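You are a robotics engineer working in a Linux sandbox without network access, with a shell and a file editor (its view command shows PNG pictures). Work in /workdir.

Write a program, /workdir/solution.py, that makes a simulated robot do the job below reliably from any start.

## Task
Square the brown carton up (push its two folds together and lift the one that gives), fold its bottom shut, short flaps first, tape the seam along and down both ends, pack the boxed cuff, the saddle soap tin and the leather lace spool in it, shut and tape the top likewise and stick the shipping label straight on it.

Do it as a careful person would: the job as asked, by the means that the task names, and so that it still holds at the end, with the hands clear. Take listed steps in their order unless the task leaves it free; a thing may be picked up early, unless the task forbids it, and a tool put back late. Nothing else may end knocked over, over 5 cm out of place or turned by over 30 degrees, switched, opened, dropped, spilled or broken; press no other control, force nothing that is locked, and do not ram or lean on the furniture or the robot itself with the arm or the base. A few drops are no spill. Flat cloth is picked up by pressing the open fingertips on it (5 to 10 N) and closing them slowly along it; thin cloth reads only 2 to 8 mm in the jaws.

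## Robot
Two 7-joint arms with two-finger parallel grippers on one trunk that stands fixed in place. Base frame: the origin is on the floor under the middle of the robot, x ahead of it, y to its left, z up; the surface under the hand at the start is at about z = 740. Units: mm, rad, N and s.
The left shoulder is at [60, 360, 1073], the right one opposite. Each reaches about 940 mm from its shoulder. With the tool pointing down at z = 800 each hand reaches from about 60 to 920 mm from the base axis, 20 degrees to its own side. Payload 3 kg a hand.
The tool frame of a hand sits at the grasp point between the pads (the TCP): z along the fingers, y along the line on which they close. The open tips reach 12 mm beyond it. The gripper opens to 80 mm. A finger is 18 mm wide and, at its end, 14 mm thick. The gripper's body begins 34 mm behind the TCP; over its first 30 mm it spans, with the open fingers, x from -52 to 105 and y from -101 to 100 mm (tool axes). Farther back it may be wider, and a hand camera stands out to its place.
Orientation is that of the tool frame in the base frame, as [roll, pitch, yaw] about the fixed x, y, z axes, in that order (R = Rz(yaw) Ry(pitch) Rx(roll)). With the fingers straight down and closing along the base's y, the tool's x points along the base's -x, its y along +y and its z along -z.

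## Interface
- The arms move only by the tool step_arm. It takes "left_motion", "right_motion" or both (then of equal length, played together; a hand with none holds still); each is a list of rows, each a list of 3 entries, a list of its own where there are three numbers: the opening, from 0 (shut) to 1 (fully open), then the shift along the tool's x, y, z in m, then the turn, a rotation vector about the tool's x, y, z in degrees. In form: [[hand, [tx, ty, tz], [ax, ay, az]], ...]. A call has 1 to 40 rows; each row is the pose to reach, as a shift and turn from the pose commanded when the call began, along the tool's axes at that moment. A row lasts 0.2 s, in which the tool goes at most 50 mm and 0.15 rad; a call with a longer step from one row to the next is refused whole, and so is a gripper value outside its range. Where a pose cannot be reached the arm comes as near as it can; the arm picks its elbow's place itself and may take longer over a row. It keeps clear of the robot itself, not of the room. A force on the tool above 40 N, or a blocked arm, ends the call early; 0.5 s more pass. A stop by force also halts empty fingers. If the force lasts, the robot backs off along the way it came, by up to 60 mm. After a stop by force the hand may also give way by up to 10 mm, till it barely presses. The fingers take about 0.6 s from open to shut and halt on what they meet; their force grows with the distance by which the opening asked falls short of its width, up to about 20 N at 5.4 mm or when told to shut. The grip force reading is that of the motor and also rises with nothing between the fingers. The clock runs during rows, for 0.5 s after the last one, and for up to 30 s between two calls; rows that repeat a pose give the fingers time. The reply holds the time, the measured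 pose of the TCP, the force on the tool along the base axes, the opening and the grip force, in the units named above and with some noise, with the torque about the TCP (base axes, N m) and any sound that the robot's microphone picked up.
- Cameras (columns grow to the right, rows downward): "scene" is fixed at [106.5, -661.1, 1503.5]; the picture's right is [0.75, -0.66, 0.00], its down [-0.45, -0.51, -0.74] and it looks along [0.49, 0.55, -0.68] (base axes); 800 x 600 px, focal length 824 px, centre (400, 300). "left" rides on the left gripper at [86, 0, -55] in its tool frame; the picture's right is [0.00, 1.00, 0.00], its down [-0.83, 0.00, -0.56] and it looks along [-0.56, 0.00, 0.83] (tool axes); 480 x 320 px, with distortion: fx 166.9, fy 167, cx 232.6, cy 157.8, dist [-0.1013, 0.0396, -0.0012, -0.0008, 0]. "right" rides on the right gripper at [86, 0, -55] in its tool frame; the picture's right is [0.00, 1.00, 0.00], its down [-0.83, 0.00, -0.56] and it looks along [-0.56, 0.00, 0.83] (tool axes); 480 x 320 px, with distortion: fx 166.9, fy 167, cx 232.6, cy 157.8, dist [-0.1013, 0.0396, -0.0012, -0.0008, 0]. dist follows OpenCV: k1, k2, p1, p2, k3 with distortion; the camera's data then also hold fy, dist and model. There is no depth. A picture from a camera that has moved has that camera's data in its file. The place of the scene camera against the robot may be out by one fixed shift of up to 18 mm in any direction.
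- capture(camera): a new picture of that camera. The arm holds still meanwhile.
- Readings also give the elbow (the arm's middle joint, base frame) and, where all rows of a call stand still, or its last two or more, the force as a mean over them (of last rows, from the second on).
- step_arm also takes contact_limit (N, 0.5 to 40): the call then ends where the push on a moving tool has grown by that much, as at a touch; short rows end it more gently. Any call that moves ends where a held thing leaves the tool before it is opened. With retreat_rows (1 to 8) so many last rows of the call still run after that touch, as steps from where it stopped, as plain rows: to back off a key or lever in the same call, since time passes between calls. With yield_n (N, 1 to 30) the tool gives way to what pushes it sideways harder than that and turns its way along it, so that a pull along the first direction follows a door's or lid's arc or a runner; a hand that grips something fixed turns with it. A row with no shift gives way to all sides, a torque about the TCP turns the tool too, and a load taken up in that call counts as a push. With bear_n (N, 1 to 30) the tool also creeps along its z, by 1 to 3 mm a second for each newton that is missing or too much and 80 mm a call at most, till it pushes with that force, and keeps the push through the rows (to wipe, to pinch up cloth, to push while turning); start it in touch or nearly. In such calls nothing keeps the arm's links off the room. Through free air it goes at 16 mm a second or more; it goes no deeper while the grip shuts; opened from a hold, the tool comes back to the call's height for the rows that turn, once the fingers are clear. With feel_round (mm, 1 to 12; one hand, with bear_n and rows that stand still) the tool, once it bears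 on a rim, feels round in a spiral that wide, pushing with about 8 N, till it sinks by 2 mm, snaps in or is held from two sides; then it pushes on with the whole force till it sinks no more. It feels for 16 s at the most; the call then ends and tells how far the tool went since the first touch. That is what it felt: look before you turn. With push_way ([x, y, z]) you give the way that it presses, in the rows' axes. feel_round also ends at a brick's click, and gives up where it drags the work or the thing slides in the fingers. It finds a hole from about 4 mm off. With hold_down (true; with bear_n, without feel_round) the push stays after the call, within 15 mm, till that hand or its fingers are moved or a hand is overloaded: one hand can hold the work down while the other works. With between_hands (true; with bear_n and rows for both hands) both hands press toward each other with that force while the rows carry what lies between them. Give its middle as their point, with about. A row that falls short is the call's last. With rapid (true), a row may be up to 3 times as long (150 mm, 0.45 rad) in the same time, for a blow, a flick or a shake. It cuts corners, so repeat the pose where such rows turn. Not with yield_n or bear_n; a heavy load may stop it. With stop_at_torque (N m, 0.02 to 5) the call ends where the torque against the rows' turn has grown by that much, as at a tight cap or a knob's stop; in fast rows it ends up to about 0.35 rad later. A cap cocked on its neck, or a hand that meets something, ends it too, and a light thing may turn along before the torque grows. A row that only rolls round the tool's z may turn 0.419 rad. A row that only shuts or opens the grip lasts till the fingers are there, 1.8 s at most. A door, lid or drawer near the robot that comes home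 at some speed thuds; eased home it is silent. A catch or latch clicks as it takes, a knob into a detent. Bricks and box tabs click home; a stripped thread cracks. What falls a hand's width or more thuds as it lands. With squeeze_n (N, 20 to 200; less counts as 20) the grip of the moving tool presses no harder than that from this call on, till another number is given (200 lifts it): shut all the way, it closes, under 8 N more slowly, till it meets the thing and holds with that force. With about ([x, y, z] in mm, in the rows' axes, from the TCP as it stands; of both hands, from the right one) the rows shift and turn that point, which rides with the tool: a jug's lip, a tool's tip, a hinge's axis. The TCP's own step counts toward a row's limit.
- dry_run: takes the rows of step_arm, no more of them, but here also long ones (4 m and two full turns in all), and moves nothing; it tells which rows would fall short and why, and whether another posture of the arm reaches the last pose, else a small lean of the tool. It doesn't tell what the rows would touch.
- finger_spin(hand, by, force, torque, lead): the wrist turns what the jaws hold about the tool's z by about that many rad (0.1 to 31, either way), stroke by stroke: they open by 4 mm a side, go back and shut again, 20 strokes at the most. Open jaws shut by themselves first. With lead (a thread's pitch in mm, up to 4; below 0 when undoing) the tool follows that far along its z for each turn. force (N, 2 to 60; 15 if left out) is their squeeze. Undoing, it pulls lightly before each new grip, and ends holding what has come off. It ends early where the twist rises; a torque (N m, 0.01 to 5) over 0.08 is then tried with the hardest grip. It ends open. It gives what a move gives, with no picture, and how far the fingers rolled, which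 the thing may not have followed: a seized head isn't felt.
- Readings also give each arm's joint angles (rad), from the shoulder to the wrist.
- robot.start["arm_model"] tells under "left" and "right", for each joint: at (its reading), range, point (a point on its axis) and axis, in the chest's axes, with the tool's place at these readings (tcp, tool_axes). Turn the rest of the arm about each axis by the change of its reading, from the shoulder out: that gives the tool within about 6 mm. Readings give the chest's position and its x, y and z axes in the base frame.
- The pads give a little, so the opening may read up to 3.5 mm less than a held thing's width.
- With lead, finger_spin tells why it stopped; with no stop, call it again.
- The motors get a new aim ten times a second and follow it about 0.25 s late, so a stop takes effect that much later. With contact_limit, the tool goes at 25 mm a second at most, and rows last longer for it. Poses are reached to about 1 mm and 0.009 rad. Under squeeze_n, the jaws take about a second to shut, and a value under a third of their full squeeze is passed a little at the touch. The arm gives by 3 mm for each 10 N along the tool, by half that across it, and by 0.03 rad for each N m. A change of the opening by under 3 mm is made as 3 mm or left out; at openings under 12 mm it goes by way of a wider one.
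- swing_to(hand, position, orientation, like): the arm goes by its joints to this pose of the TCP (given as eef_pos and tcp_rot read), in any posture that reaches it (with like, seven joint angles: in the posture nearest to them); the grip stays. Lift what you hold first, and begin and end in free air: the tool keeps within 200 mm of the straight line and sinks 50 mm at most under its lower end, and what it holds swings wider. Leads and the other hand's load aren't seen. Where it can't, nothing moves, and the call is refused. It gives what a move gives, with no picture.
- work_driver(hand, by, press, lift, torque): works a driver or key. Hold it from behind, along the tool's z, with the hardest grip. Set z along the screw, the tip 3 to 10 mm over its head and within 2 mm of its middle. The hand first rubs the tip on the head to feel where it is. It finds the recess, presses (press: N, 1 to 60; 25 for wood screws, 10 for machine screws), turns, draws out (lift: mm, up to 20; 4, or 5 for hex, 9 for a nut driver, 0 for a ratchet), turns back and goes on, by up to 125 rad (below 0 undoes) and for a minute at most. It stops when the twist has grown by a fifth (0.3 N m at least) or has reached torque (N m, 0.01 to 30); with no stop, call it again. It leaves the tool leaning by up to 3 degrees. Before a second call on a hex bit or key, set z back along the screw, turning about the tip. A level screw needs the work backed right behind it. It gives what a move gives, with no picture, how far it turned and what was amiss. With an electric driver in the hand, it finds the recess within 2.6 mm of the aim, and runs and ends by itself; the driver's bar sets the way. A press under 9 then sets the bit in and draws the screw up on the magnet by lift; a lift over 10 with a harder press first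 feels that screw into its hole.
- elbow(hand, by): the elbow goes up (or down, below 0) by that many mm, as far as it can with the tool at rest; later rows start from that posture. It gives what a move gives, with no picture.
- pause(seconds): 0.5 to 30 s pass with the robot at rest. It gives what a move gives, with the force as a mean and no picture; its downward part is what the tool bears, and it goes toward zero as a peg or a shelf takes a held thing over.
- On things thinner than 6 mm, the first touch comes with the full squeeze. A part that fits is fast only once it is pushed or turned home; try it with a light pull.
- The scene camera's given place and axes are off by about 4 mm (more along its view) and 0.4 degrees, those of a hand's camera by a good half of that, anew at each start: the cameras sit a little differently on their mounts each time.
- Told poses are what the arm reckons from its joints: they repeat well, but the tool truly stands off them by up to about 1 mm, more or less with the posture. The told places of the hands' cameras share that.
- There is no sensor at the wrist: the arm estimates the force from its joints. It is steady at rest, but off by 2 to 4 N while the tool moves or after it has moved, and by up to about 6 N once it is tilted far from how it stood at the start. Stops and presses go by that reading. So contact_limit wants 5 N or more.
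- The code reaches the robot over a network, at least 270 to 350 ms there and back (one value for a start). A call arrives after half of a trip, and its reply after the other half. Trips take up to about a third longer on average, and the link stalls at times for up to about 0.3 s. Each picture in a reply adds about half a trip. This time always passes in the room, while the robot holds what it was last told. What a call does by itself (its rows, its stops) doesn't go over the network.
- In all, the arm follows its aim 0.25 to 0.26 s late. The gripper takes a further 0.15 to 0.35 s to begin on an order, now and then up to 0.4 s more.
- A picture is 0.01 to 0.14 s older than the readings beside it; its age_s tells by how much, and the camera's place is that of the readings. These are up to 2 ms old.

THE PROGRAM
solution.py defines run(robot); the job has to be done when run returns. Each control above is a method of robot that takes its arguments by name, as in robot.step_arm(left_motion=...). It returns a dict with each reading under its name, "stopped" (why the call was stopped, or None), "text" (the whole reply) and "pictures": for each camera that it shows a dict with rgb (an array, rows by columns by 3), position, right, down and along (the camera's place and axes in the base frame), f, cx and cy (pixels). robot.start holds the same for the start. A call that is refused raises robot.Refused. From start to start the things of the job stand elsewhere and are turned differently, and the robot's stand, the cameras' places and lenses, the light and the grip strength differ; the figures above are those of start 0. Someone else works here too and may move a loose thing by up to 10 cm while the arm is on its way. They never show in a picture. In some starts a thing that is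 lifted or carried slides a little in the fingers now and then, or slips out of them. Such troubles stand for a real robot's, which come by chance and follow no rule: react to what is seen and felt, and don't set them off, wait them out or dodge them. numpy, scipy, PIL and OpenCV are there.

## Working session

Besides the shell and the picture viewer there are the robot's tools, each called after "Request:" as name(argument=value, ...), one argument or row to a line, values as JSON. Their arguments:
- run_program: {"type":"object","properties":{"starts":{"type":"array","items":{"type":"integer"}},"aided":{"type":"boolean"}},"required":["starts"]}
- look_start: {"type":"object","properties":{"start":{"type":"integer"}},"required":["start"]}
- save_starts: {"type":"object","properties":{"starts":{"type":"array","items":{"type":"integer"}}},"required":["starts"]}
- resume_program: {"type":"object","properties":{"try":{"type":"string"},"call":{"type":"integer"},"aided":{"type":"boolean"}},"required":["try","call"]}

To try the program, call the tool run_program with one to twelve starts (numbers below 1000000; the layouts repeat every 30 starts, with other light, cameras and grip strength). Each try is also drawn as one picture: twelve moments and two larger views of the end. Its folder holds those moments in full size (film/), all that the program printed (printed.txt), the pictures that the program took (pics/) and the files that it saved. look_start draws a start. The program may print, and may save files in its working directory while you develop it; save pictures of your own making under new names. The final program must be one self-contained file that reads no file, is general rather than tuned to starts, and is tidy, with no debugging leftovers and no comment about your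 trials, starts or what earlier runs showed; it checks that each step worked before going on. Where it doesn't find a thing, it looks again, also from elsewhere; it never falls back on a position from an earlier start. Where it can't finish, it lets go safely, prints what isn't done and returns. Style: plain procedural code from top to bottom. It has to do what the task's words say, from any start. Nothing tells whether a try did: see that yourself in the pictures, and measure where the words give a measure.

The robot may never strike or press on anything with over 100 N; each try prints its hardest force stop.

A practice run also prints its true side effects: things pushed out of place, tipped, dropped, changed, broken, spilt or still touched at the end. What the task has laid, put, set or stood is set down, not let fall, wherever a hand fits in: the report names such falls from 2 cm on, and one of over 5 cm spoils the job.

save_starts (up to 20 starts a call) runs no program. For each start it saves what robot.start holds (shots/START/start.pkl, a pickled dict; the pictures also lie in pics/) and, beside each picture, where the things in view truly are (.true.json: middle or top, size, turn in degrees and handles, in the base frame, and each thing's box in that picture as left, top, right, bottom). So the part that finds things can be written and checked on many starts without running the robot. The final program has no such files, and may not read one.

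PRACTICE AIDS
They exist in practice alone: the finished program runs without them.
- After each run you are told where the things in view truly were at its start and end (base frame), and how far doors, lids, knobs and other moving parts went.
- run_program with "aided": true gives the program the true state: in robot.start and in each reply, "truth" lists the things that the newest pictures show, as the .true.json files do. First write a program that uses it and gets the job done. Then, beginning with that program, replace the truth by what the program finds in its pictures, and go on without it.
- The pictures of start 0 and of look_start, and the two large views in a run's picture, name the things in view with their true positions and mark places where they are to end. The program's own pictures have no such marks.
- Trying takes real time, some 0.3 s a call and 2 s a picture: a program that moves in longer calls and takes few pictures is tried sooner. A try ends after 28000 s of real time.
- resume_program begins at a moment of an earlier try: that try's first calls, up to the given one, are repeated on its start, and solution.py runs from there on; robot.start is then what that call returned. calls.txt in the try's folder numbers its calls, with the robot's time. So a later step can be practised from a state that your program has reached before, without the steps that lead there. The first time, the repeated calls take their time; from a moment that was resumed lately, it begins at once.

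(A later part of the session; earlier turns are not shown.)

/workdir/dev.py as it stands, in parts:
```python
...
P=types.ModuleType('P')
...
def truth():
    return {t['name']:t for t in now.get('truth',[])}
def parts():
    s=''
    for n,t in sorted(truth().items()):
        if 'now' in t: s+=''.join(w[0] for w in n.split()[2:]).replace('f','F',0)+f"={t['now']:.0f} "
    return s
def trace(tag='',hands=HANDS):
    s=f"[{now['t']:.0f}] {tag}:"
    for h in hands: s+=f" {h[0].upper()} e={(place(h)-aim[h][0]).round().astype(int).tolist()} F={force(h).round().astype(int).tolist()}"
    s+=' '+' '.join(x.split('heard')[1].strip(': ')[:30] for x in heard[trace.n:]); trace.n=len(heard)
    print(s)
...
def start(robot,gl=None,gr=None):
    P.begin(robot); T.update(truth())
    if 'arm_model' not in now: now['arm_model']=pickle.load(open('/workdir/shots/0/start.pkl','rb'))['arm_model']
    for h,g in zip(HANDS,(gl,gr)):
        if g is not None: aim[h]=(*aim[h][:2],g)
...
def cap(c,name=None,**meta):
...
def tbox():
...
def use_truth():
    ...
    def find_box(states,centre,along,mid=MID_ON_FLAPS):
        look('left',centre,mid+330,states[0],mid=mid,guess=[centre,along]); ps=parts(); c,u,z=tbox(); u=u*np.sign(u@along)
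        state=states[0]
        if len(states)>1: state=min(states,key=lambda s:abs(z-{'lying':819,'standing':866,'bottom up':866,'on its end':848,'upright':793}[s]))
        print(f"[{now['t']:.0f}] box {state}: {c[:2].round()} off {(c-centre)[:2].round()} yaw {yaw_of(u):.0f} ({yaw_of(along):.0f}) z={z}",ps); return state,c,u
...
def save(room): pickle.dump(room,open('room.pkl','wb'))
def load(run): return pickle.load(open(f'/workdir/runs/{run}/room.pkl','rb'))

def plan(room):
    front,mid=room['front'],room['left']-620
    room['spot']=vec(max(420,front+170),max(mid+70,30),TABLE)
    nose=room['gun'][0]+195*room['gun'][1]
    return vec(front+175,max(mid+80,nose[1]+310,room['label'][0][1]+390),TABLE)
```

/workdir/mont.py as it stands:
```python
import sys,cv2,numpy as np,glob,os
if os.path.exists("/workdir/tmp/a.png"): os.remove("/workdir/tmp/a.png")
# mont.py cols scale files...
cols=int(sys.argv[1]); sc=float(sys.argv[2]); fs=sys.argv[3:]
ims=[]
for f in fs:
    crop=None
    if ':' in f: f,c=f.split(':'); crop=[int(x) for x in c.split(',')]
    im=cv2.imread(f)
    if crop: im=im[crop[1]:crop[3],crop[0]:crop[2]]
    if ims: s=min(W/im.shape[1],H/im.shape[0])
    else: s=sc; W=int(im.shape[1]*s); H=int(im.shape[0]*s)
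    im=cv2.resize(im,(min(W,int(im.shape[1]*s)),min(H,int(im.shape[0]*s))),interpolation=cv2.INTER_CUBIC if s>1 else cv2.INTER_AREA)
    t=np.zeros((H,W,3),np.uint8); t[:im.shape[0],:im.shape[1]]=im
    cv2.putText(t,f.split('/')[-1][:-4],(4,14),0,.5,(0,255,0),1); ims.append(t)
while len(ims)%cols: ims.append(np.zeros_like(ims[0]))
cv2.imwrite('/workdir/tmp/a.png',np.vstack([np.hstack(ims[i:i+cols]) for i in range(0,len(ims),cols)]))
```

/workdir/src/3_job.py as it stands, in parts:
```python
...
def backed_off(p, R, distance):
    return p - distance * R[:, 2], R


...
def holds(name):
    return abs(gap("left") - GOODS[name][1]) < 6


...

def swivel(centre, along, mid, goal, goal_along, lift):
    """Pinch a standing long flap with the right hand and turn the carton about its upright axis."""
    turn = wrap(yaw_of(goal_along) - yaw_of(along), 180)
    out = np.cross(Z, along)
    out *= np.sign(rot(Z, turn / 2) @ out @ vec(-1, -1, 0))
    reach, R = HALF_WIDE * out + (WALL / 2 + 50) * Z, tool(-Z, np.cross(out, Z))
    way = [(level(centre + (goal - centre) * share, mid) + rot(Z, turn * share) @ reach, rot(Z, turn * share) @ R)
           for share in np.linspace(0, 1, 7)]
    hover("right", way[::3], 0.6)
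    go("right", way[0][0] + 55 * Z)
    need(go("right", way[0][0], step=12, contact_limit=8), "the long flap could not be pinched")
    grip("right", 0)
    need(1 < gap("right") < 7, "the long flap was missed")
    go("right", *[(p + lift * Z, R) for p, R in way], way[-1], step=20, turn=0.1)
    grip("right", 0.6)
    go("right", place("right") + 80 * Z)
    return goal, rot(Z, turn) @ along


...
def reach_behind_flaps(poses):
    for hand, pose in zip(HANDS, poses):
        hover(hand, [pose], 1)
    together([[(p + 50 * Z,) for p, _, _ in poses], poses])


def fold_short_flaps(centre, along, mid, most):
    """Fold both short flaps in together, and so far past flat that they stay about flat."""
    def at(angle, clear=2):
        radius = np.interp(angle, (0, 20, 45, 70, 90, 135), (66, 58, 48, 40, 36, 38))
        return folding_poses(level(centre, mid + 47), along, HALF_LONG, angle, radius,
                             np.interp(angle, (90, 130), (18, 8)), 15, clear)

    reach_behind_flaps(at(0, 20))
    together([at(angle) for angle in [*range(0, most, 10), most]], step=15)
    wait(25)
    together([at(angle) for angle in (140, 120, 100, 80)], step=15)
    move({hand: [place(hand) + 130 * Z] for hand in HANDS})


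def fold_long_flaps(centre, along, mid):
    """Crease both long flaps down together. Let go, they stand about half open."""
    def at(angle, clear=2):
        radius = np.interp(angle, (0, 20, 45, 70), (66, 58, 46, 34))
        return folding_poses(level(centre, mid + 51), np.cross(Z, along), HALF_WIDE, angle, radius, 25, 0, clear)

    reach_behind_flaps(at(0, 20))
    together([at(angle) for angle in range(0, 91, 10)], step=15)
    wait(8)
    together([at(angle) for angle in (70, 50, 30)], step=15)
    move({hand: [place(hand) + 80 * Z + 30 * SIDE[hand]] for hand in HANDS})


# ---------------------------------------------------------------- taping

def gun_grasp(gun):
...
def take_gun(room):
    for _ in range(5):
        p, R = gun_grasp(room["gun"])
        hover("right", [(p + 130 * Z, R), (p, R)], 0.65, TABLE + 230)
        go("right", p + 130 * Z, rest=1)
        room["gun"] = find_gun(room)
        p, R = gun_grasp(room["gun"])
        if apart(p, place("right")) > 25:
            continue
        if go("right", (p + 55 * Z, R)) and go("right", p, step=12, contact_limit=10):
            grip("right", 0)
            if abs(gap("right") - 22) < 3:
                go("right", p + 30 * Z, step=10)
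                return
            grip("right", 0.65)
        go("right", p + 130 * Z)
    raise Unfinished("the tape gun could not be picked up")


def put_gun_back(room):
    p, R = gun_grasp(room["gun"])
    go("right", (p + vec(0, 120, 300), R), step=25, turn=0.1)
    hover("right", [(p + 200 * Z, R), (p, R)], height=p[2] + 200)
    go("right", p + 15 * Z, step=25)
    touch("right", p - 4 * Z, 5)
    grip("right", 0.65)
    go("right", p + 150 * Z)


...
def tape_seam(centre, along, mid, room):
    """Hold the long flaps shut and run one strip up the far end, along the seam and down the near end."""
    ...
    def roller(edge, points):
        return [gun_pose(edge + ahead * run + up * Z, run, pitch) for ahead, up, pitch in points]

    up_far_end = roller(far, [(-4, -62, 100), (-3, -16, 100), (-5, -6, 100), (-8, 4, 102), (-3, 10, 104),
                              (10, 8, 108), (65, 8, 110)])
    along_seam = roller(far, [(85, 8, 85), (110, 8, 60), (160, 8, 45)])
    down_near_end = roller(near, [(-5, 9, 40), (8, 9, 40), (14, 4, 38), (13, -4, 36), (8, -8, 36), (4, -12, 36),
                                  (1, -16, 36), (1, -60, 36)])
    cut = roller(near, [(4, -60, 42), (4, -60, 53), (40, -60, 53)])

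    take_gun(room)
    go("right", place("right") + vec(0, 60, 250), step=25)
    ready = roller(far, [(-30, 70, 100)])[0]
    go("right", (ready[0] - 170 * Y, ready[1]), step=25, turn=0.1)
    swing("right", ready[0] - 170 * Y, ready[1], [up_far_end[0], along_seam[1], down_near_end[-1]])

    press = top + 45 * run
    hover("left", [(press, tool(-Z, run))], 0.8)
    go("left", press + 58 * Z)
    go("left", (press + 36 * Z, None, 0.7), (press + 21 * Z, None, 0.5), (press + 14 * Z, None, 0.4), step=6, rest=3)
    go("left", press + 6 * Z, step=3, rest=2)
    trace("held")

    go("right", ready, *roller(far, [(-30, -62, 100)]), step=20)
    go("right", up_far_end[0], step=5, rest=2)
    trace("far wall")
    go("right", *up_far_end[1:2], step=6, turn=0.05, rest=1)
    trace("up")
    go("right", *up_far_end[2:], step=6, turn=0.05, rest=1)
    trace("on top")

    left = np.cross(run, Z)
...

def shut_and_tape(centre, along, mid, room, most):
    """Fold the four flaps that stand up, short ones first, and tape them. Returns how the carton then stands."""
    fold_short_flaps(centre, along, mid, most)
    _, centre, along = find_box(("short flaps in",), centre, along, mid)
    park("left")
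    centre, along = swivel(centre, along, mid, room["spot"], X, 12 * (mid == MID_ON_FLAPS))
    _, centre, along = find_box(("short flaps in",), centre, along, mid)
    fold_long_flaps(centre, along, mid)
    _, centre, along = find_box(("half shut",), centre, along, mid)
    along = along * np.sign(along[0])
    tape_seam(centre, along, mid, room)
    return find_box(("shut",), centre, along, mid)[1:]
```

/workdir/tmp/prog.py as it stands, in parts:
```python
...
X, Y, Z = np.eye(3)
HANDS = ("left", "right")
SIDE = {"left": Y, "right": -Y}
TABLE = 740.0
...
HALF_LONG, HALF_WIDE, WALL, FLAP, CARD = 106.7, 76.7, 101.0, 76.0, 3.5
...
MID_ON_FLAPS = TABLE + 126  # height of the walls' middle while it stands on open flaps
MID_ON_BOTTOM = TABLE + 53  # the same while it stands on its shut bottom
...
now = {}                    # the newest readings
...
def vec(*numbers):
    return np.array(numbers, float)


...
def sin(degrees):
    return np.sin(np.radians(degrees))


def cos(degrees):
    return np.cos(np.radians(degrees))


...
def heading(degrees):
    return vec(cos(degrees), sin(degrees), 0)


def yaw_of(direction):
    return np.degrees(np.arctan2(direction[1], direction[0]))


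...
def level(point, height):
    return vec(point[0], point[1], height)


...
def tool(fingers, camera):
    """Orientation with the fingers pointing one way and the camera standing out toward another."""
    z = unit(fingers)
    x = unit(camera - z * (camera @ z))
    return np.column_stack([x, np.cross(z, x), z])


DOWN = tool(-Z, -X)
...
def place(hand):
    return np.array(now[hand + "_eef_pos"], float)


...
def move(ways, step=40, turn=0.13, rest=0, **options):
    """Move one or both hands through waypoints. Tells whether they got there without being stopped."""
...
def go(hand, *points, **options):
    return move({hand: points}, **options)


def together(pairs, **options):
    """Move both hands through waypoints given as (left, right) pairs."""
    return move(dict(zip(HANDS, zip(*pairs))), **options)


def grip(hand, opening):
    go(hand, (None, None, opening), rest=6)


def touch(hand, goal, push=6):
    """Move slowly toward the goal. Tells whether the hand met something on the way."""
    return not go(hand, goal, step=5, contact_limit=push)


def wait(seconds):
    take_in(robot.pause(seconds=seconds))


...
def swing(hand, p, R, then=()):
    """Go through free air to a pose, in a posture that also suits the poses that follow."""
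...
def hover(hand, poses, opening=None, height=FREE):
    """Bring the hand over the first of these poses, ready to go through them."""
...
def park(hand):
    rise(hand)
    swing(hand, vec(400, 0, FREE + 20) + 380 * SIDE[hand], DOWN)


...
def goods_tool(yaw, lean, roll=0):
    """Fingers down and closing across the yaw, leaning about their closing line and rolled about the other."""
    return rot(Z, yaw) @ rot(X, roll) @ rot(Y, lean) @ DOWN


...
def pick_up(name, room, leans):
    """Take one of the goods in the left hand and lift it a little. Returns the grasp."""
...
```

```bash
cd /workdir && python3 - <<'E'
import json,glob
for s in range(30):
    T={}
    for f in glob.glob(f'shots/{s}/pics/*.true.json'):
        d=json.load(open(f)); d=d if isinstance(d,list) else d.get('things',d)
        for t in d: T[t['name']]=t
    def g(n): 
        t=T.get(n); return f"({t['centre'][0]:.0f},{t['centre'][1]:.0f}){t.get('yaw'):.0f}" if t else '-'
    print(s,'gun',g('red tape gun'),'lab',g('shipping label'),'leaf',g('carton leaflet'),'bun',g('card bundle'),'ctn',g('brown carton'))
E
```

```text
0 gun - lab (578,-450)-109 leaf - bun (840,375)-90 ctn (567,35)-95
1 gun - lab (515,-341)-81 leaf (835,0)-87 bun (790,475)-90 ctn (463,122)-115
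2 gun - lab (510,-365)-90 leaf (769,-15)-90 bun - ctn (400,95)-90
3 gun - lab (572,-289)-110 leaf (794,74)-90 bun - ctn (501,174)-88
4 gun (333,-366)74 lab (513,-381)-102 leaf (739,-21)-103 bun (740,425)-90 ctn (453,67)-108
5 gun (466,-352)83 lab (643,-320)-124 leaf - bun - ctn (450,69)23
6 gun - lab (510,-465)-90 leaf (769,-115)-90 bun (740,325)-90 ctn (400,-5)-90
7 gun (390,-331)90 lab (560,-315)-90 leaf (819,35)-90 bun - ctn (450,145)-90
8 gun - lab (572,-375)-64 leaf (827,-89)-89 bun - ctn (447,-18)-62
9 gun (387,-314)83 lab (545,-349)-94 leaf (712,1)-88 bun - ctn (410,139)-87
10 gun - lab (606,-406)-94 leaf (814,-89)-89 bun - ctn (528,-76)-108
11 gun (340,-381)90 lab (510,-365)-90 leaf (769,-15)-90 bun - ctn -
12 gun - lab (455,-283)-88 leaf (760,79)-89 bun (740,525)-90 ctn (381,202)-97
13 gun - lab (591,-433)-124 leaf (792,-54)-101 bun - ctn (410,28)-92
14 gun (347,-381)93 lab (512,-330)-68 leaf (757,-13)-96 bun (740,425)-90 ctn (384,57)-59
15 gun - lab (524,-328)-100 leaf - bun - ctn (479,94)-90
16 gun - lab (510,-365)-90 leaf (769,-15)-90 bun (740,425)-90 ctn (461,99)-111
17 gun (299,-264)91 lab (499,-350)-59 leaf (740,31)-95 bun (740,475)-90 ctn (433,187)-69
18 gun - lab (536,-466)-100 leaf (816,-84)-93 bun (790,375)-90 ctn (492,12)-75
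19 gun (342,-359)88 lab (499,-390)-71 leaf (715,-77)-90 bun - ctn (456,58)-90
20 gun - lab (547,-240)-86 leaf (791,25)-93 bun (790,475)-90 ctn (421,139)-91
21 gun (456,-368)71 lab (637,-308)-75 leaf - bun - ctn -
22 gun - lab (510,-365)-90 leaf (769,-15)-90 bun (740,425)-90 ctn (400,95)-90
23 gun - lab (572,-224)-108 leaf (809,51)-93 bun (790,475)-90 ctn (442,137)-85
24 gun - lab (510,-365)-90 leaf (769,-15)-90 bun - ctn -
25 gun - lab (510,-415)-90 leaf (769,-65)-90 bun (740,375)-90 ctn (400,45)-90
26 gun (440,-381)90 lab (610,-365)-90 leaf - bun - ctn (500,95)-90
27 gun - lab (510,-415)-90 leaf (769,-65)-90 bun - ctn (400,45)-90
28 gun - lab (560,-415)-90 leaf (819,-65)-90 bun (790,375)-90 ctn (450,45)-90
29 gun - lab (515,-401)-86 leaf (759,-17)-84 bun (740,425)-90 ctn (477,81)-113
```

```bash
cd /workdir && python3 - <<'E'
s=open('src/3_job.py').read()
s=s.replace('''    go("right", (p + vec(0, 120, 300), R), step=25, turn=0.1)
    hover("right", [(p + 200 * Z, R), (p, R)], height=p[2] + 200)
    go("right", p + 15 * Z, step=25)
''','''    go("right", (p + vec(0, 100, 300), DOWN), (p + 200 * Z, R), p + 15 * Z, step=25, turn=0.1)
''')
s=s.replace('''    go("right", place("right") + vec(0, 60, 250), step=25)
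    ready = roller(far, [(-30, 70, 100)])[0]
    go("right", (ready[0] - 170 * Y, ready[1]), step=25, turn=0.1)
    swing("right", ready[0] - 170 * Y, ready[1], [up_far_end[0], along_seam[1], down_near_end[-1]])
''','''    ready = roller(far, [(-20, 50, 100)])[0]
    go("right", place("right") + 120 * Z, (place("right") + vec(0, 100, 270), DOWN), (ready[0] - 170 * Y, ready[1]),
       step=25, turn=0.1)
    swing("right", ready[0] - 170 * Y, ready[1], [up_far_end[0], along_seam[1], down_near_end[-1]])
    print(np.round(now["right_joint angles"], 2))
''').replace("(-30, -62, 100)","(-20, -62, 100)")
s=s.replace('hover("right", [(p + 130 * Z, R), (p, R)], 0.65','hover("right", [(p + 130 * Z, R), (p, R), (p + 270 * Z, DOWN)], 0.65')
open('src/3_job.py','w').write(s)
s=open('dev.py').read()
s=s.replace("room['spot']=vec(max(420,front+170),max(mid+70,30),TABLE)","foot,back=room['leaflet']; y=max(mid+70,70,room['label'][0][1]+400)\n    room['spot']=vec(np.clip(foot[0]-(y-foot[1])*back[1]/back[0]-215,420,490),y,TABLE); print('spot',room['spot'].round())")
open('dev.py','w').write(s)
E
```

```text
(no output)
```

Request:
resume_program(
  try="050_start26",
  call=166,
  aided=true,
)

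```text
start 26: the program ran to its end; ended at 588 s after 90 calls; force stops 0; side effects: none; picture: runs/052_start26/film.png
truly, at the start (base frame, mm): brown carton middle [500.0, 95.0, 742.0], turned -90.0 degrees; boxed cuff middle [588.0, 428.0, 758.0], turned -116.0 degrees; brown carton inside top [455.0, 95.0, 818.0], turned -90.0 degrees; saddle soap tin middle [660.0, 239.0, 753.0], turned -30.0 degrees; leather lace spool middle [465.0, 386.0, 758.0], turned 152.0 degrees; shipping label middle [610.0, -365.0, 815.0], turned -90.0 degrees; brown carton back wall middle [500.0, -55.0, 751.0], turned to 178.0 degrees (shut 90.0, open 0.0); brown carton back bottom flap middle [411.0, -55.0, 751.0], turned to 0.0 degrees (shut 90.0, open 0.0); brown carton back top flap middle [589.0, -55.0, 751.0], turned to 0.0 degrees (shut 90.0, open 0.0); red tape gun middle [440.0, -381.0, 769.0], turned 90.0 degrees; brown carton front bottom flap middle [411.0, 95.0, 742.0], turned to 0.0 degrees (shut 90.0, open 0.0); brown carton front top flap middle [589.0, 95.0, 742.0], turned to 0.0 degrees (shut 90.0, open 0.0); brown carton left wall middle [500.0, 125.0, 748.0], turned to 2.0 degrees (shut 90.0, open 0.0); label feeder middle [636.0, -365.0, 777.0], turned -90.0 degrees; brown carton left bottom flap middle [415.0, 125.0, 748.0], turned to 0.0 degrees (shut 90.0, open 0.0); brown carton left top flap middle [585.0, 125.0, 748.0], turned to 0.0 degrees (shut 90.0, open 0.0)
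truly, at the end (base frame, mm): brown carton middle [487.0, 147.0, 792.0], turned 0.0 degrees; boxed cuff middle [525.0, 558.0, 758.0], turned 180.0 degrees; brown carton inside top [486.0, 70.0, 748.0], turned 0.0 degrees; saddle soap tin middle [646.0, 558.0, 753.0], turned -30.0 degrees; leather lace spool middle [406.0, 557.0, 758.0], turned 152.0 degrees; shipping label middle [610.0, -365.0, 815.0], turned -90.0 degrees; brown carton right top flap middle [596.0, 70.0, 877.0], turned to 0.0 degrees (shut 90.0, open 0.0); brown carton back top flap middle [492.0, -6.0, 881.0], turned to 0.7 degrees (shut 90.0, open 0.0); brown carton front top flap middle [487.0, 146.0, 881.0], turned to 1.3 degrees (shut 90.0, open 0.0); brown carton left top flap middle [383.0, 71.0, 877.0], turned to 0.1 degrees (shut 90.0, open 0.0); brown carton right wall middle [596.0, 69.0, 792.0], turned to 87.5 degrees (shut 90.0, open 0.0); red tape gun middle [441.0, -383.0, 769.0], turned 90.0 degrees; brown carton back wall middle [492.0, -7.0, 792.0], turned to 92.5 degrees (shut 90.0, open 0.0); brown carton right bottom flap middle [558.0, 68.0, 750.0], turned to 96.2 degrees (shut 90.0, open 0.0); brown carton left wall middle [382.0, 71.0, 792.0], turned to 87.5 degrees (shut 90.0, open 0.0); brown carton back bottom flap middle [492.0, 31.0, 742.0], turned to 90.2 degrees (shut 90.0, open 0.0)
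truly, parts that move: brown carton back wall turns from 90 (shut) to 0 (open) degrees: 178 at the start, 92.5 to 178 on the way, 92.5 at the end; brown carton back bottom flap turns from 90 (shut) to 0 (open) degrees: 0 at the start, 0 to 90.6 on the way, 90.2 at the end; brown carton back top flap turns from 90 (shut) to 0 (open) degrees: 0 at the start, 0 to 1.9 on the way, 0.7 at the end; brown carton front bottom flap turns from 90 (shut) to 0 (open) degrees: 0 at the start, 0 to 90.5 on the way, 90.4 at the end; brown carton front top flap turns from 90 (shut) to 0 (open) degrees: 0 at the start, 0 to 1.4 on the way, 1.3 at the end; brown carton left wall turns from 90 (shut) to 0 (open) degrees: 2 at the start, 2 to 87.5 on the way, 87.5 at the end; brown carton left bottom flap turns from 90 (shut) to 0 (open) degrees: 0 at the start, 0 to 99.1 on the way, 96.1 at the end; brown carton left top flap turns from 90 (shut) to 0 (open) degrees: 0 at the start, 0 to 0.1 on the way, 0.1 at the end
[379] box half shut: [493.  70.] off [ 0. -0.] yaw -0 (0) z=866.0 bbf=45 btf=0 bw=93 fbf=47 lbf=99 ltf=-0 lw=87 rbf=99 rtf=-0 rw=87 
[0.07 0.36 0.03 1.81 1.62 1.48 1.14]
[419] held: L e=[0, -1, 5] F=[-1, 2, 12] R e=[0, 0, 0] F=[1, 5, -2] 
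[425] far wall: L e=[0, -2, 5] F=[-2, 2, 12] R e=[1, -1, 1] F=[4, 4, 0] 
[428] up: L e=[0, -2, 5] F=[-2, 2, 12] R e=[1, -1, 0] F=[4, 2, -1] rip
[432] on top: L e=[0, -2, 5] F=[-2, 2, 12] R e=[-1, -1, 2] F=[3, 4, 5] rip, rip, rip
[445] seam: L e=[0, -1, 1] F=[1, -1, -4] R e=[-1, -2, 2] F=[-1, 5, 5] rip, rip, rip
[456] near wall: L e=[2, 1, 7] F=[2, 0, 14] R e=[-3, -2, 0] F=[-6, 5, -1] rip, rip, rip, rip
[460] cut: L e=[2, 1, 7] F=[1, 1, 14] R e=[-2, -3, 0] F=[-1, 3, -2] snap
[491] box shut: [494.  72.] off [1. 2.] yaw 0 (-0) z=866.0 bbf=90 bw=93 fbf=90 lbf=99 ltf=-0 lw=87 rbf=99 rw=87 
[494] box bottom up: [494.  72.] off [0. 0.] yaw 0 (0) z=866.0 bbf=90 bw=93 fbf=90 lbf=99 ltf=-0 lw=87 rbf=99 rw=87 
[543] box on its end: [522.  69.] off [28. -3.] yaw -1 (0) z=848.5 bbf=90 btf=1 bw=93 fbf=90 ftf=1 lbf=98 rbf=98 rtf=0 rw=87 
[587] box upright: [489.  70.] off [-32.   1.] yaw -1 (-1) z=792.0 bbf=90 btf=1 bw=92 ftf=1 ltf=0 lw=88 rbf=96 rtf=0 rw=88
```

View /workdir/runs/052_start26/film.png

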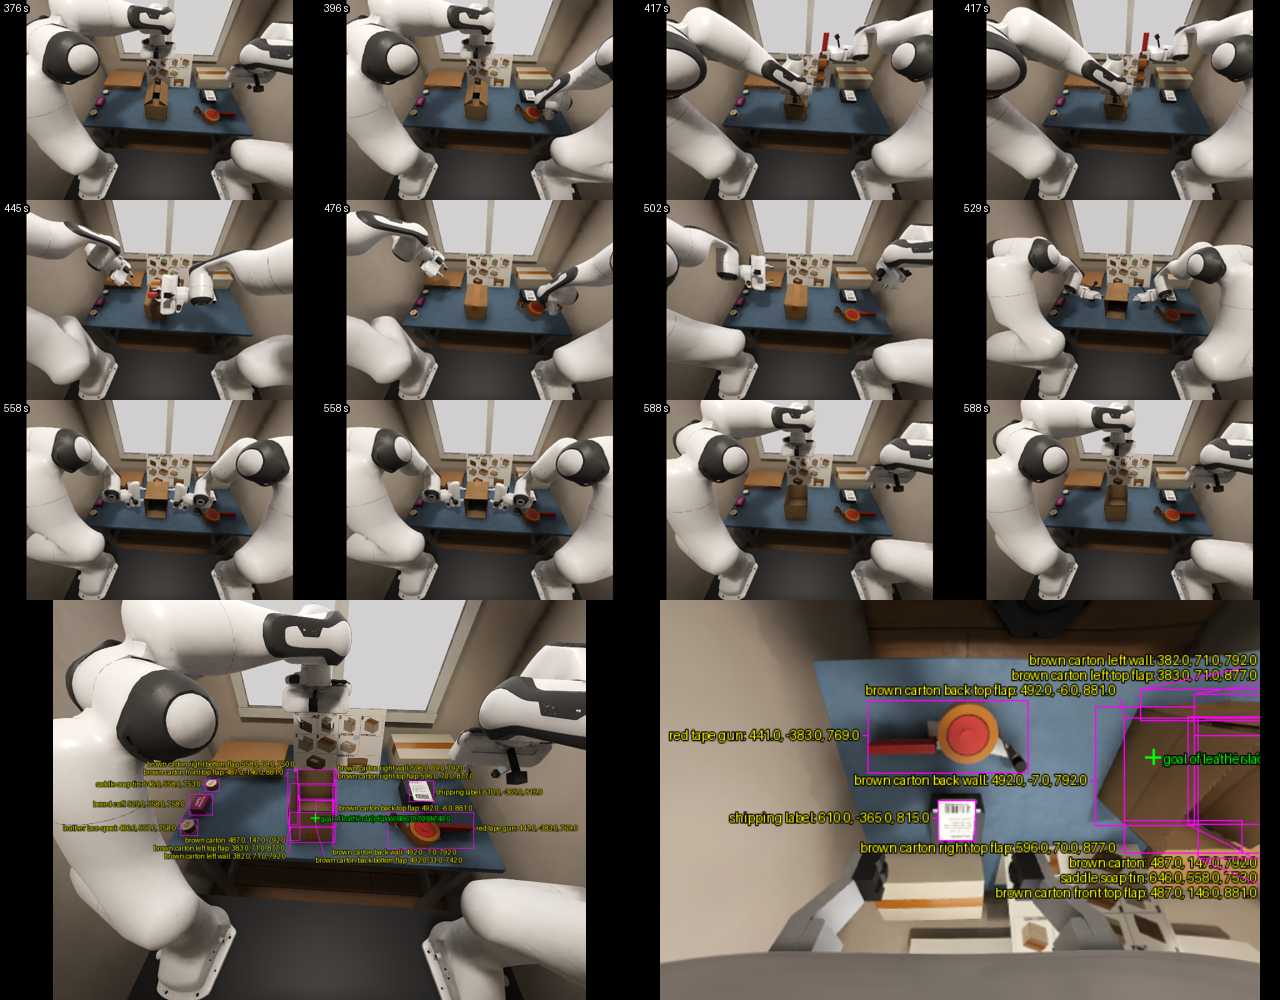

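```bash
cd /workdir && ls runs/052_start26/*.png; tail -1 runs/052_start26/calls.txt; python3 mont.py 3 1.0 runs/052_start26/v0[0-9]_*.png
```

```text
runs/052_start26/film.png
runs/052_start26/v00_half_shut.png
runs/052_start26/v01_gun.png
runs/052_start26/v02_shut.png
runs/052_start26/v03_bottom_up.png
runs/052_start26/v04_bottom_up.png
runs/052_start26/v05_bottom_up.png
256 587.6 s capture
```

View /workdir/tmp/a.png

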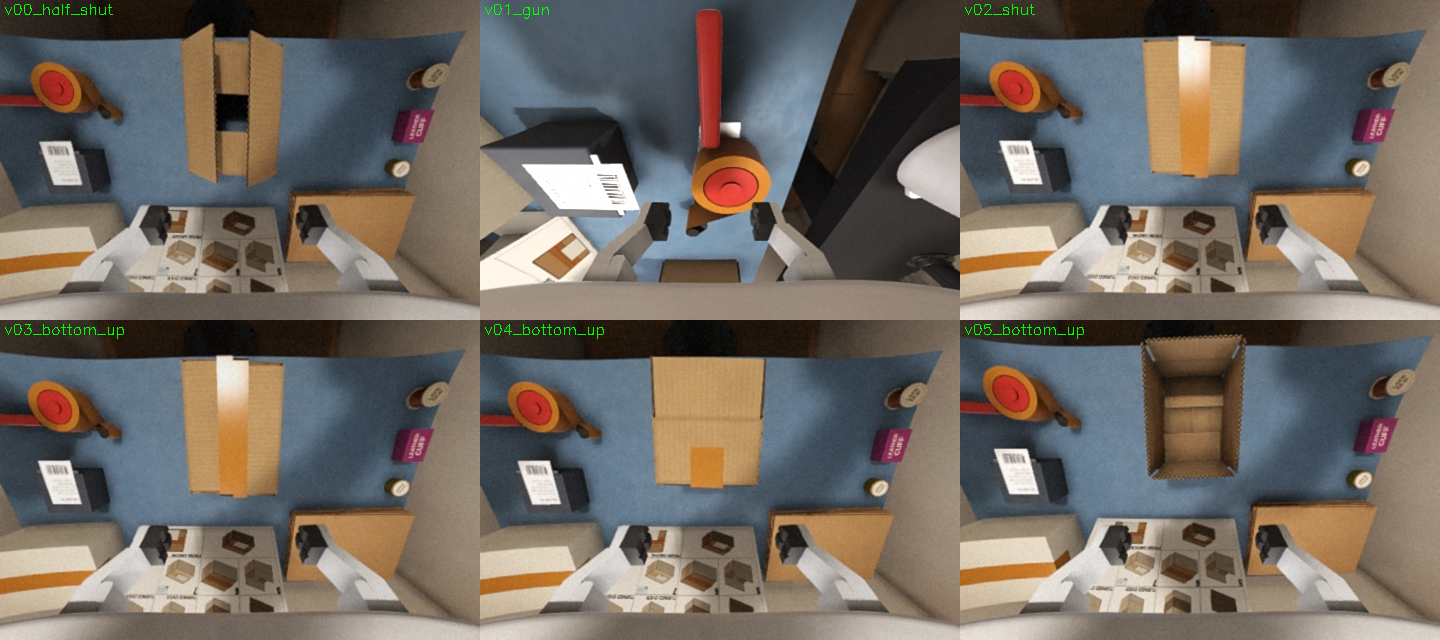

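```bash
cd /workdir
cat > solution.py <<'E'
import sys; sys.path.insert(0,'/workdir')
import dev; from dev import *
def run(robot):
    start(robot,1,.8); use_truth(); room=load('052_start26'); save(room); room['flat']=None
    c=vec(489,70,740); u=heading(-1); v=np.cross(Z,u)
    park('right')
    eye=vec(250,70,1000); R=tool(-Z*cos(35)+X*sin(35)*0-X*0.0,-X)
    cap('scene','s')
    name='boxed cuff'
    p,R,lean=pick_up(name,room,(20,)); print(p.round(),lean,np.round(R,2))
    R=goods_tool(yaw_of(v),lean)
    print(np.round(R,2))
    go('left',level(place('left'),1000))
    t=c+10*v
    go('left',(level(t,1000),R),step=25,turn=.1); cap('left','over'); print(np.round(now['left_joint angles'],2))
    for z in (900,880,860,840,820,800,790):
        ok=go('left',level(t,z),step=8,rest=2,contact_limit=10); cap('scene',f'z{z}'); trace(f'{z} {ok} '+parts()+str([truth()[n]['centre'] for n in ('brown carton back wall',name) if n in truth()]),['left'])
        if not ok: break
    cap('left','in')
    grip('left',.85); cap('left','open')
    go('left',level(t,1000),step=15); cap('left','out'); print(parts(),truth()[name])
E
```

```text
(no output)
```

Request:
resume_program(
  try="052_start26",
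  call=256,
  aided=true,
)

```text
start 26: the program ran to its end; ended at 635 s after 27 calls; force stops 0; side effects: order cuff was dropped, not set down; boxed cuff was let fall 6 cm into its place; picture: runs/053_start26/film.png
truly, at the start (base frame, mm): brown carton middle [500.0, 95.0, 742.0], turned -90.0 degrees; boxed cuff middle [588.0, 428.0, 758.0], turned -116.0 degrees; brown carton inside top [455.0, 95.0, 818.0], turned -90.0 degrees; saddle soap tin middle [660.0, 239.0, 753.0], turned -30.0 degrees; leather lace spool middle [465.0, 386.0, 758.0], turned 152.0 degrees; shipping label middle [610.0, -365.0, 815.0], turned -90.0 degrees; brown carton back wall middle [500.0, -55.0, 751.0], turned to 178.0 degrees (shut 90.0, open 0.0); brown carton back bottom flap middle [411.0, -55.0, 751.0], turned to 0.0 degrees (shut 90.0, open 0.0); brown carton back top flap middle [589.0, -55.0, 751.0], turned to 0.0 degrees (shut 90.0, open 0.0); red tape gun middle [440.0, -381.0, 769.0], turned 90.0 degrees; brown carton front bottom flap middle [411.0, 95.0, 742.0], turned to 0.0 degrees (shut 90.0, open 0.0); brown carton front top flap middle [589.0, 95.0, 742.0], turned to 0.0 degrees (shut 90.0, open 0.0); brown carton left wall middle [500.0, 125.0, 748.0], turned to 2.0 degrees (shut 90.0, open 0.0); label feeder middle [636.0, -365.0, 777.0], turned -90.0 degrees; brown carton left bottom flap middle [415.0, 125.0, 748.0], turned to 0.0 degrees (shut 90.0, open 0.0); brown carton left top flap middle [585.0, 125.0, 748.0], turned to 0.0 degrees (shut 90.0, open 0.0)
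truly, at the end (base frame, mm): brown carton middle [488.0, 156.0, 792.0], turned -1.0 degrees; boxed cuff middle [488.0, 75.0, 762.0], turned -91.0 degrees; brown carton inside top [486.0, 80.0, 748.0], turned -1.0 degrees; saddle soap tin middle [646.0, 558.0, 753.0], turned -30.0 degrees; leather lace spool middle [406.0, 557.0, 758.0], turned 152.0 degrees; shipping label middle [610.0, -365.0, 815.0], turned -90.0 degrees; brown carton back top flap middle [491.0, 2.0, 881.0], turned to -0.4 degrees (shut 90.0, open 0.0); brown carton front top flap middle [488.0, 157.0, 881.0], turned to -0.8 degrees (shut 90.0, open 0.0); brown carton left top flap middle [383.0, 82.0, 877.0], turned to 0.1 degrees (shut 90.0, open 0.0); brown carton right top flap middle [597.0, 77.0, 877.0], turned to -1.2 degrees (shut 90.0, open 0.0); brown carton back wall middle [491.0, 3.0, 792.0], turned to 92.5 degrees (shut 90.0, open 0.0); brown carton left wall middle [383.0, 82.0, 792.0], turned to 87.5 degrees (shut 90.0, open 0.0); brown carton right wall middle [596.0, 77.0, 792.0], turned to 87.5 degrees (shut 90.0, open 0.0); brown carton left bottom flap middle [421.0, 83.0, 750.0], turned to 95.9 degrees (shut 90.0, open 0.0); brown carton right bottom flap middle [558.0, 76.0, 750.0], turned to 96.0 degrees (shut 90.0, open 0.0); brown carton front bottom flap middle [487.0, 118.0, 742.0], turned to 90.4 degrees (shut 90.0, open 0.0)
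truly, parts that move: brown carton back wall turns from 90 (shut) to 0 (open) degrees: 178 at the start, 92.5 to 178 on the way, 92.5 at the end; brown carton back bottom flap turns from 90 (shut) to 0 (open) degrees: 0 at the start, 0 to 90.6 on the way, 90.2 at the end; brown carton back top flap turns from 90 (shut) to 0 (open) degrees: 0 at the start, -0.4 to 1.9 on the way, -0.4 at the end; brown carton front bottom flap turns from 90 (shut) to 0 (open) degrees: 0 at the start, 0 to 90.5 on the way, 90.4 at the end; brown carton front top flap turns from 90 (shut) to 0 (open) degrees: 0 at the start, -0.8 to 1.3 on the way, -0.8 at the end; brown carton left wall turns from 90 (shut) to 0 (open) degrees: 2 at the start, 2 to 87.5 on the way, 87.5 at the end; brown carton left bottom flap turns from 90 (shut) to 0 (open) degrees: 0 at the start, 0 to 99.1 on the way, 95.9 at the end; brown carton left top flap turns from 90 (shut) to 0 (open) degrees: 0 at the start, 0 to 0.1 on the way, 0.1 at the end
[525. 558. 766.] 20 [[-0.94  0.   -0.34]
 [ 0.    1.    0.  ]
 [ 0.34  0.   -0.94]]
[[-0.02 -1.   -0.01]
 [-0.94  0.02 -0.34]
 [ 0.34  0.   -0.94]]
[ 0.11 -0.07  0.41  2.39  0.52  0.71  1.69]
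[616] 900 True bbf=90 btf=1 bw=92 fbf=90 ftf=1 ltf=0 lw=88 rbf=96 rtf=0 rw=88 [[492.0, -7.0, 792.0], [491.0, 77.0, 892.0]]: L e=[2, -1, 0] F=[-1, 1, -2] 
[619] 880 True bbf=90 btf=1 bw=92 fbf=90 ftf=-0 ltf=0 lw=88 rbf=96 rtf=0 rw=88 [[491.0, -5.0, 792.0], [491.0, 77.0, 873.0]]: L e=[2, -1, 2] F=[0, 0, -1] 
[622] 860 True bbf=90 btf=1 bw=92 fbf=90 ftf=-0 ltf=0 lw=88 rbf=96 rtf=0 rw=88 [[491.0, -2.0, 797.0], [491.0, 77.0, 853.0]]: L e=[2, -1, 1] F=[1, 0, -1] 
[625] 840 True bbf=90 btf=1 bw=92 fbf=90 ftf=-0 lbf=96 ltf=0 lw=88 rbf=96 rtf=-1 rw=88 [[491.0, 3.0, 792.0], [491.0, 77.0, 832.0]]: L e=[2, -1, 1] F=[0, 0, -2] 
[627] 820 False bbf=90 btf=-0 bw=92 fbf=90 ftf=-1 lbf=96 ltf=0 lw=88 rbf=96 rtf=-1 rw=88 [[491.0, 3.0, 792.0], [492.0, 77.0, 829.0]]: L e=[0, 0, 0] F=[1, -1, -3] 
btf=-0 bw=92 fbf=90 ftf=-1 lbf=96 ltf=0 lw=88 rbf=96 rtf=-1 rw=88  {'name': 'boxed cuff', 'centre': [488.0, 75.0, 762.0], 'size': [85.0, 55.0, 36.0], 'yaw': -91.0, 'tilt': 1, 'foot_top_z': [744.0, 780.0]}
```

```bash
cd /workdir && python3 - <<'E'
s=open('src/3_job.py').read()
s=s.replace('''# ---------------------------------------------------------------- taping
''','''def spread_long_flaps(centre, along):
    """Bend both long flaps outward together, so that a hand fits in between them."""
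    def at(angle):
        poses = []
        for hand in HANDS:
            out = np.cross(Z, along) * np.sign(np.cross(Z, along) @ SIDE[hand])
            R = tool(-Z * cos(22) - out * sin(22), out)
            tip = level(centre, MID_ON_BOTTOM + 51) + HALF_WIDE * out + 58 * (Z * cos(angle) + out * sin(angle))
            poses.append((tip - R @ vec(11, 0, 13), R, 0.8))
        return poses

    for hand, (p, R, _) in zip(HANDS, at(-16)):
        hover(hand, [(p + 90 * SIDE[hand], R), (p, R)], 0.8)
    together([[(p + 60 * Z,) for p, _, _ in at(-16)], at(-16)])
    trace("inside")
    together([at(angle) for angle in range(0, SPREAD + 1, 10)], step=12)
    trace("spread")
    wait(8)
    together([at(angle) for angle in (45, 30, 15)], step=15)
    move({hand: [place(hand) + 70 * Z, place(hand) + 110 * Z + 70 * SIDE[hand]] for hand in HANDS})


# ---------------------------------------------------------------- taping
''')
open('src/3_job.py','w').write(s)
E
cat > solution.py <<'E'
import sys; sys.path.insert(0,'/workdir')
import dev; from dev import *
def run(robot):
    start(robot,1,.8); use_truth(); room=load('052_start26'); save(room); room['flat']=None
    c=vec(489,70,740); u=heading(-1); P.SPREAD=60
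    spread_long_flaps(c,u)
    _,c,u=P.find_box(('spread',),c,u,MID_ON_BOTTOM); v=np.cross(Z,u)
    park('right')
    for lean,yaw,vs in ((30,90,(-20,-30,-38,-10)),(30,-90,(38,)),(22,90,(-10,))):
      R=goods_tool(yaw+yaw_of(u)+2,lean)
      hover('left',[(level(c,1000),R),(level(c,790),R)],.7,1000); print(lean,yaw,np.round(now['left_joint angles'],2))
      for dv in vs:
        t=c+dv*v
        go('left',level(t,930)); ok=go('left',level(t,783),step=8,rest=2,contact_limit=8); z=place('left')[2]; ps=cap('scene',f'z') and parts(); c2,u2,_=tbox()
        trace(f'{dv} {ok} z={z:.0f} moved {(c2-c)[:2].round()} '+ps,['left']); c=c2
        go('left',level(place('left'),930),step=20)
E
```

```text
(no output)
```

Request:
resume_program(
  try="052_start26",
  call=256,
  aided=true,
)

```text
start 26: the program ran to its end; ended at 713 s after 46 calls; force stops 0; side effects: none; picture: runs/054_start26/film.png
truly, at the start (base frame, mm): brown carton middle [500.0, 95.0, 742.0], turned -90.0 degrees; boxed cuff middle [588.0, 428.0, 758.0], turned -116.0 degrees; brown carton inside top [455.0, 95.0, 818.0], turned -90.0 degrees; saddle soap tin middle [660.0, 239.0, 753.0], turned -30.0 degrees; leather lace spool middle [465.0, 386.0, 758.0], turned 152.0 degrees; shipping label middle [610.0, -365.0, 815.0], turned -90.0 degrees; brown carton back wall middle [500.0, -55.0, 751.0], turned to 178.0 degrees (shut 90.0, open 0.0); brown carton back bottom flap middle [411.0, -55.0, 751.0], turned to 0.0 degrees (shut 90.0, open 0.0); brown carton back top flap middle [589.0, -55.0, 751.0], turned to 0.0 degrees (shut 90.0, open 0.0); red tape gun middle [440.0, -381.0, 769.0], turned 90.0 degrees; brown carton front bottom flap middle [411.0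, 95.0, 742.0], turned to 0.0 degrees (shut 90.0, open 0.0); brown carton front top flap middle [589.0, 95.0, 742.0], turned to 0.0 degrees (shut 90.0, open 0.0); brown carton left wall middle [500.0, 125.0, 748.0], turned to 2.0 degrees (shut 90.0, open 0.0); label feeder middle [636.0, -365.0, 777.0], turned -90.0 degrees; brown carton left bottom flap middle [415.0, 125.0, 748.0], turned to 0.0 degrees (shut 90.0, open 0.0); brown carton left top flap middle [585.0, 125.0, 748.0], turned to 0.0 degrees (shut 90.0, open 0.0)
truly, at the end (base frame, mm): brown carton middle [487.0, 148.0, 792.0], turned -1.0 degrees; boxed cuff middle [525.0, 558.0, 758.0], turned 180.0 degrees; brown carton inside top [486.0, 71.0, 748.0], turned -1.0 degrees; saddle soap tin middle [646.0, 558.0, 753.0], turned -30.0 degrees; leather lace spool middle [406.0, 557.0, 758.0], turned 152.0 degrees; shipping label middle [610.0, -365.0, 815.0], turned -90.0 degrees; brown carton back top flap middle [491.0, -26.0, 876.0], turned to -31.8 degrees (shut 90.0, open 0.0); brown carton left top flap middle [383.0, 73.0, 877.0], turned to 0.1 degrees (shut 90.0, open 0.0); brown carton right top flap middle [596.0, 70.0, 877.0], turned to -0.0 degrees (shut 90.0, open 0.0); brown carton front top flap middle [488.0, 168.0, 875.0], turned to -32.2 degrees (shut 90.0, open 0.0); brown carton back wall middle [491.0, -6.0, 792.0], turned to 92.5 degrees (shut 90.0, open 0.0); brown carton left wall middle [382.0, 73.0, 792.0], turned to 87.5 degrees (shut 90.0, open 0.0); brown carton right wall middle [596.0, 69.0, 792.0], turned to 87.5 degrees (shut 90.0, open 0.0); brown carton back bottom flap middle [492.0, 32.0, 742.0], turned to 90.1 degrees (shut 90.0, open 0.0); brown carton left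 bottom flap middle [420.0, 74.0, 750.0], turned to 95.9 degrees (shut 90.0, open 0.0); brown carton right bottom flap middle [558.0, 69.0, 750.0], turned to 96.0 degrees (shut 90.0, open 0.0)
truly, parts that move: brown carton back wall turns from 90 (shut) to 0 (open) degrees: 178 at the start, 92.5 to 178 on the way, 92.5 at the end; brown carton back bottom flap turns from 90 (shut) to 0 (open) degrees: 0 at the start, 0 to 90.2 on the way, 90.1 at the end; brown carton back top flap turns from 90 (shut) to 0 (open) degrees: 0 at the start, -57.2 to 0.7 on the way, -31.8 at the end; brown carton front bottom flap turns from 90 (shut) to 0 (open) degrees: 0 at the start, 0 to 90.4 on the way, 90.4 at the end; brown carton front top flap turns from 90 (shut) to 0 (open) degrees: 0 at the start, -57.9 to 1.3 on the way, -32.2 at the end; brown carton left wall turns from 90 (shut) to 0 (open) degrees: 2 at the start, 2 to 87.5 on the way, 87.5 at the end; brown carton left bottom flap turns from 90 (shut) to 0 (open) degrees: 0 at the start, 0 to 96.1 on the way, 95.9 at the end; brown carton left top flap turns from 90 (shut) to 0 (open) degrees: 0 at the start, 0 to 0.1 on the way, 0.1 at the end
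[599] inside: L e=[0, 1, 0] F=[0, 1, -1] R e=[0, 0, 0] F=[-1, 3, 1] 
[602] spread: L e=[0, 1, 1] F=[0, -2, 3] R e=[1, 0, 2] F=[-1, 6, 6] 
[627] box spread: [489.  70.] off [0. 0.] yaw -1 (-1) z=792.0 bbf=90 btf=-32 bw=92 fbf=90 ftf=-32 ltf=0 lw=88 rbf=96 rtf=0 rw=88 
30 90 [ 0.5  -0.07  0.02  2.42  0.78  0.66  1.51]
[642] -20 True z=783 moved [0. 0.] bbf=90 btf=-32 bw=92 fbf=90 lbf=96 ltf=0 lw=88 rbf=96 rtf=0 rw=88 : L e=[0, 0, 0] F=[0, 0, -2] 
[653] -30 True z=783 moved [0. 0.] bbf=90 btf=-32 bw=92 fbf=90 lbf=96 ltf=0 lw=88 rbf=96 rtf=0 rw=88 : L e=[0, 0, 0] F=[0, 1, -2] 
[665] -38 True z=783 moved [ 0. -1.] bbf=90 btf=-32 bw=92 fbf=90 lbf=96 ltf=0 lw=88 rbf=96 rtf=0 rw=88 : L e=[1, 0, 0] F=[1, 0, -2] 
[676] -10 True z=783 moved [0. 1.] bbf=90 btf=-32 bw=92 fbf=90 ftf=-32 lbf=96 lw=88 rbf=96 rtf=-0 rw=88 : L e=[0, 0, 0] F=[1, 1, -3] 
30 -90 [ 0.67  0.19  0.06  1.99 -0.4   1.35 -0.65]
[693] 38 True z=783 moved [0. 0.] bbf=90 bw=92 fbf=90 ftf=-32 lbf=96 ltf=0 lw=88 rbf=96 rtf=-0 rw=88 : L e=[-1, 0, 0] F=[-2, 0, 4] 
22 90 [ 0.55 -0.07 -0.01  2.4   0.54  0.67  1.72]
[710] -10 True z=782 moved [0. 1.] bbf=90 btf=-32 bw=92 fbf=90 ftf=-32 lbf=96 ltf=0 lw=88 rbf=96 rw=88 : L e=[0, 0, 0] F=[0, 1, -2]
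```

```bash
cd /workdir
python3 - <<'E'
s=open('src/3_job.py').read()
s=s.replace("range(0, SPREAD + 1, 10)], step=12)","range(0, 71, 10)], step=12)").replace('    trace("inside")\n','').replace('    trace("spread")\n','').replace("for angle in (45, 30, 15)], step=15)","for angle in (55, 40, 25)], step=15)")
s=s.replace('''def swivel(centre, along, mid, goal, goal_along, lift):
    """Pinch a standing long flap with the right hand and turn the carton about its upright axis."""
''','''def swivel(centre, along, mid, goal, goal_along, spread):
    """Pinch a long flap, which leans out by `spread`, and turn the carton about its upright axis."""
''')
s=s.replace('''    reach, R = HALF_WIDE * out + (WALL / 2 + 50) * Z, tool(-Z, np.cross(out, Z))
''','''    up = Z * cos(spread) + out * sin(spread)
    reach, R = HALF_WIDE * out + WALL / 2 * Z + 50 * up, tool(-up, np.cross(out, Z))
    lift = 12 * (mid == MID_ON_FLAPS)
''').replace('''    go("right", way[0][0] + 55 * Z)
''','''    go("right", backed_off(*way[0], 55))
''').replace('''    go("right", place("right") + 80 * Z)
    return goal''','''    go("right", backed_off(*way[-1], 80))
    return goal''').replace('hover("right", way[::3], 0.6)','hover("right", [backed_off(*way[0], 55), *way[::3]], 0.6)')
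s=s.replace('''def fold_long_flaps(centre, along, mid):''','''def fold_long_flaps(centre, along, mid, spread):''')
s=s.replace('''        radius = np.interp(angle, (0, 20, 45, 70), (66, 58, 46, 34))
''','''        radius = np.interp(angle, (0, 20, 45, 70), (66, 58, 46, 34))
        clear += np.interp(angle, (-45, -25), (4, 0))
''').replace('''    reach_behind_flaps(at(0, 20))
    together([at(angle) for angle in range(0, 91, 10)], step=15)
''','''    first = at(-spread, 2)
    reach_behind_flaps([(p + 22 * SIDE[hand], R, 1) for hand, (p, R, _) in zip(HANDS, first)])
    together([first] + [at(angle) for angle in range(-30, 91, 10) if angle > -spread], step=15)
''')
a=s.index("def shut_and_tape")
s=s[:a]+'''def shut_and_tape(centre, along, mid, room, spread):
    """Fold the four flaps that stand up, short ones first, and tape them. Returns how the carton then stands."""
    fold_short_flaps(centre, along, mid, 157)
    _, centre, along = find_box(("short flaps in",), centre, along, mid)
    park("left")
    centre, along = swivel(centre, along, mid, room["spot"], X, spread)
    _, centre, along = find_box(("short flaps in",), centre, along, mid)
    fold_long_flaps(centre, along, mid, spread)
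    _, centre, along = find_box(("half shut",), centre, along, mid)
    along = along * np.sign(along[0])
    tape_seam(centre, along, mid, room)
    return find_box(("shut",), centre, along, mid)[1:]


# ---------------------------------------------------------------- packing

PACKING_LEAN = 28
SPREAD = 38


def set_down_inside(name, spot, camera_side, room):
    """Carry one of the goods into the carton and stand it on a spot. The hand only fits in lengthwise."""
    p, R, lean = pick_up(name, room, (PACKING_LEAN,))
    p, R = spot + (p[2] - TABLE) * Z, goods_tool(yaw_of(-camera_side), lean)
    over = level(p, TABLE + 235)
    go("left", level(place("left"), over[2]), (over, R), step=25, turn=0.1)
    if holds(name):
        go("left", p + 6 * Z, step=8, contact_limit=10)
        trace("in")
        if place("left")[2] < p[2] + 16:
            touch("left", p - 3 * Z)
            trace(f"down {place('left')[2] - p[2]:.1f}")
            grip("left", 0.95)
    go("left", level(place("left"), over[2]), step=20)


def pack(centre, along, room):
    """Lay the cuff on the carton's floor, then stand the tin and the spool on it."""
    across = np.cross(Z, along)
    cuff = centre - 12 * across + (CARD + 0.5) * Z
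    set_down_inside("boxed cuff", cuff, -across, room)
    set_down_inside("saddle soap tin", cuff - 27 * across + 36 * Z, -across, room)
    set_down_inside("leather lace spool", cuff + 29 * across + 36 * Z, across, room)
'''
open('src/3_job.py','w').write(s)
E
cat > solution.py <<'E'
import sys; sys.path.insert(0,'/workdir')
import dev; from dev import *
def run(robot):
    start(robot,1,.8); use_truth(); room=load('052_start26'); save(room); room['flat']=None
    c=vec(489,70,740); u=heading(-1)
    spread_long_flaps(c,u)
    _,c,u=P.find_box(('spread',),c,u,MID_ON_BOTTOM); v=np.cross(Z,u)
    park('right')
    R=goods_tool(90+yaw_of(u),28)
    hover('left',[(level(c,1000),R),(level(c,790),R)],.7,1000)
    for ds in (5,-5,9,-9):
        t=c-12*v+ds*u
        go('left',level(t,930)); ok=go('left',level(t,778),step=8,rest=2,contact_limit=10); z=place('left')[2]; ps=cap('scene') and parts(); c2,u2,_=tbox()
        trace(f'{ds} {ok} z={z:.0f} moved {(c2-c)[:2].round()} '+ps,['left']); c=c2
        go('left',level(place('left'),930),step=20)
    pack(c,u,room)
    _,c,u=P.find_box(('packed',),c,u,MID_ON_BOTTOM); print([(n,T[n]['centre'],T[n].get('tilt')) for n in P.GOODS])
E
```

```text
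(no output)
```

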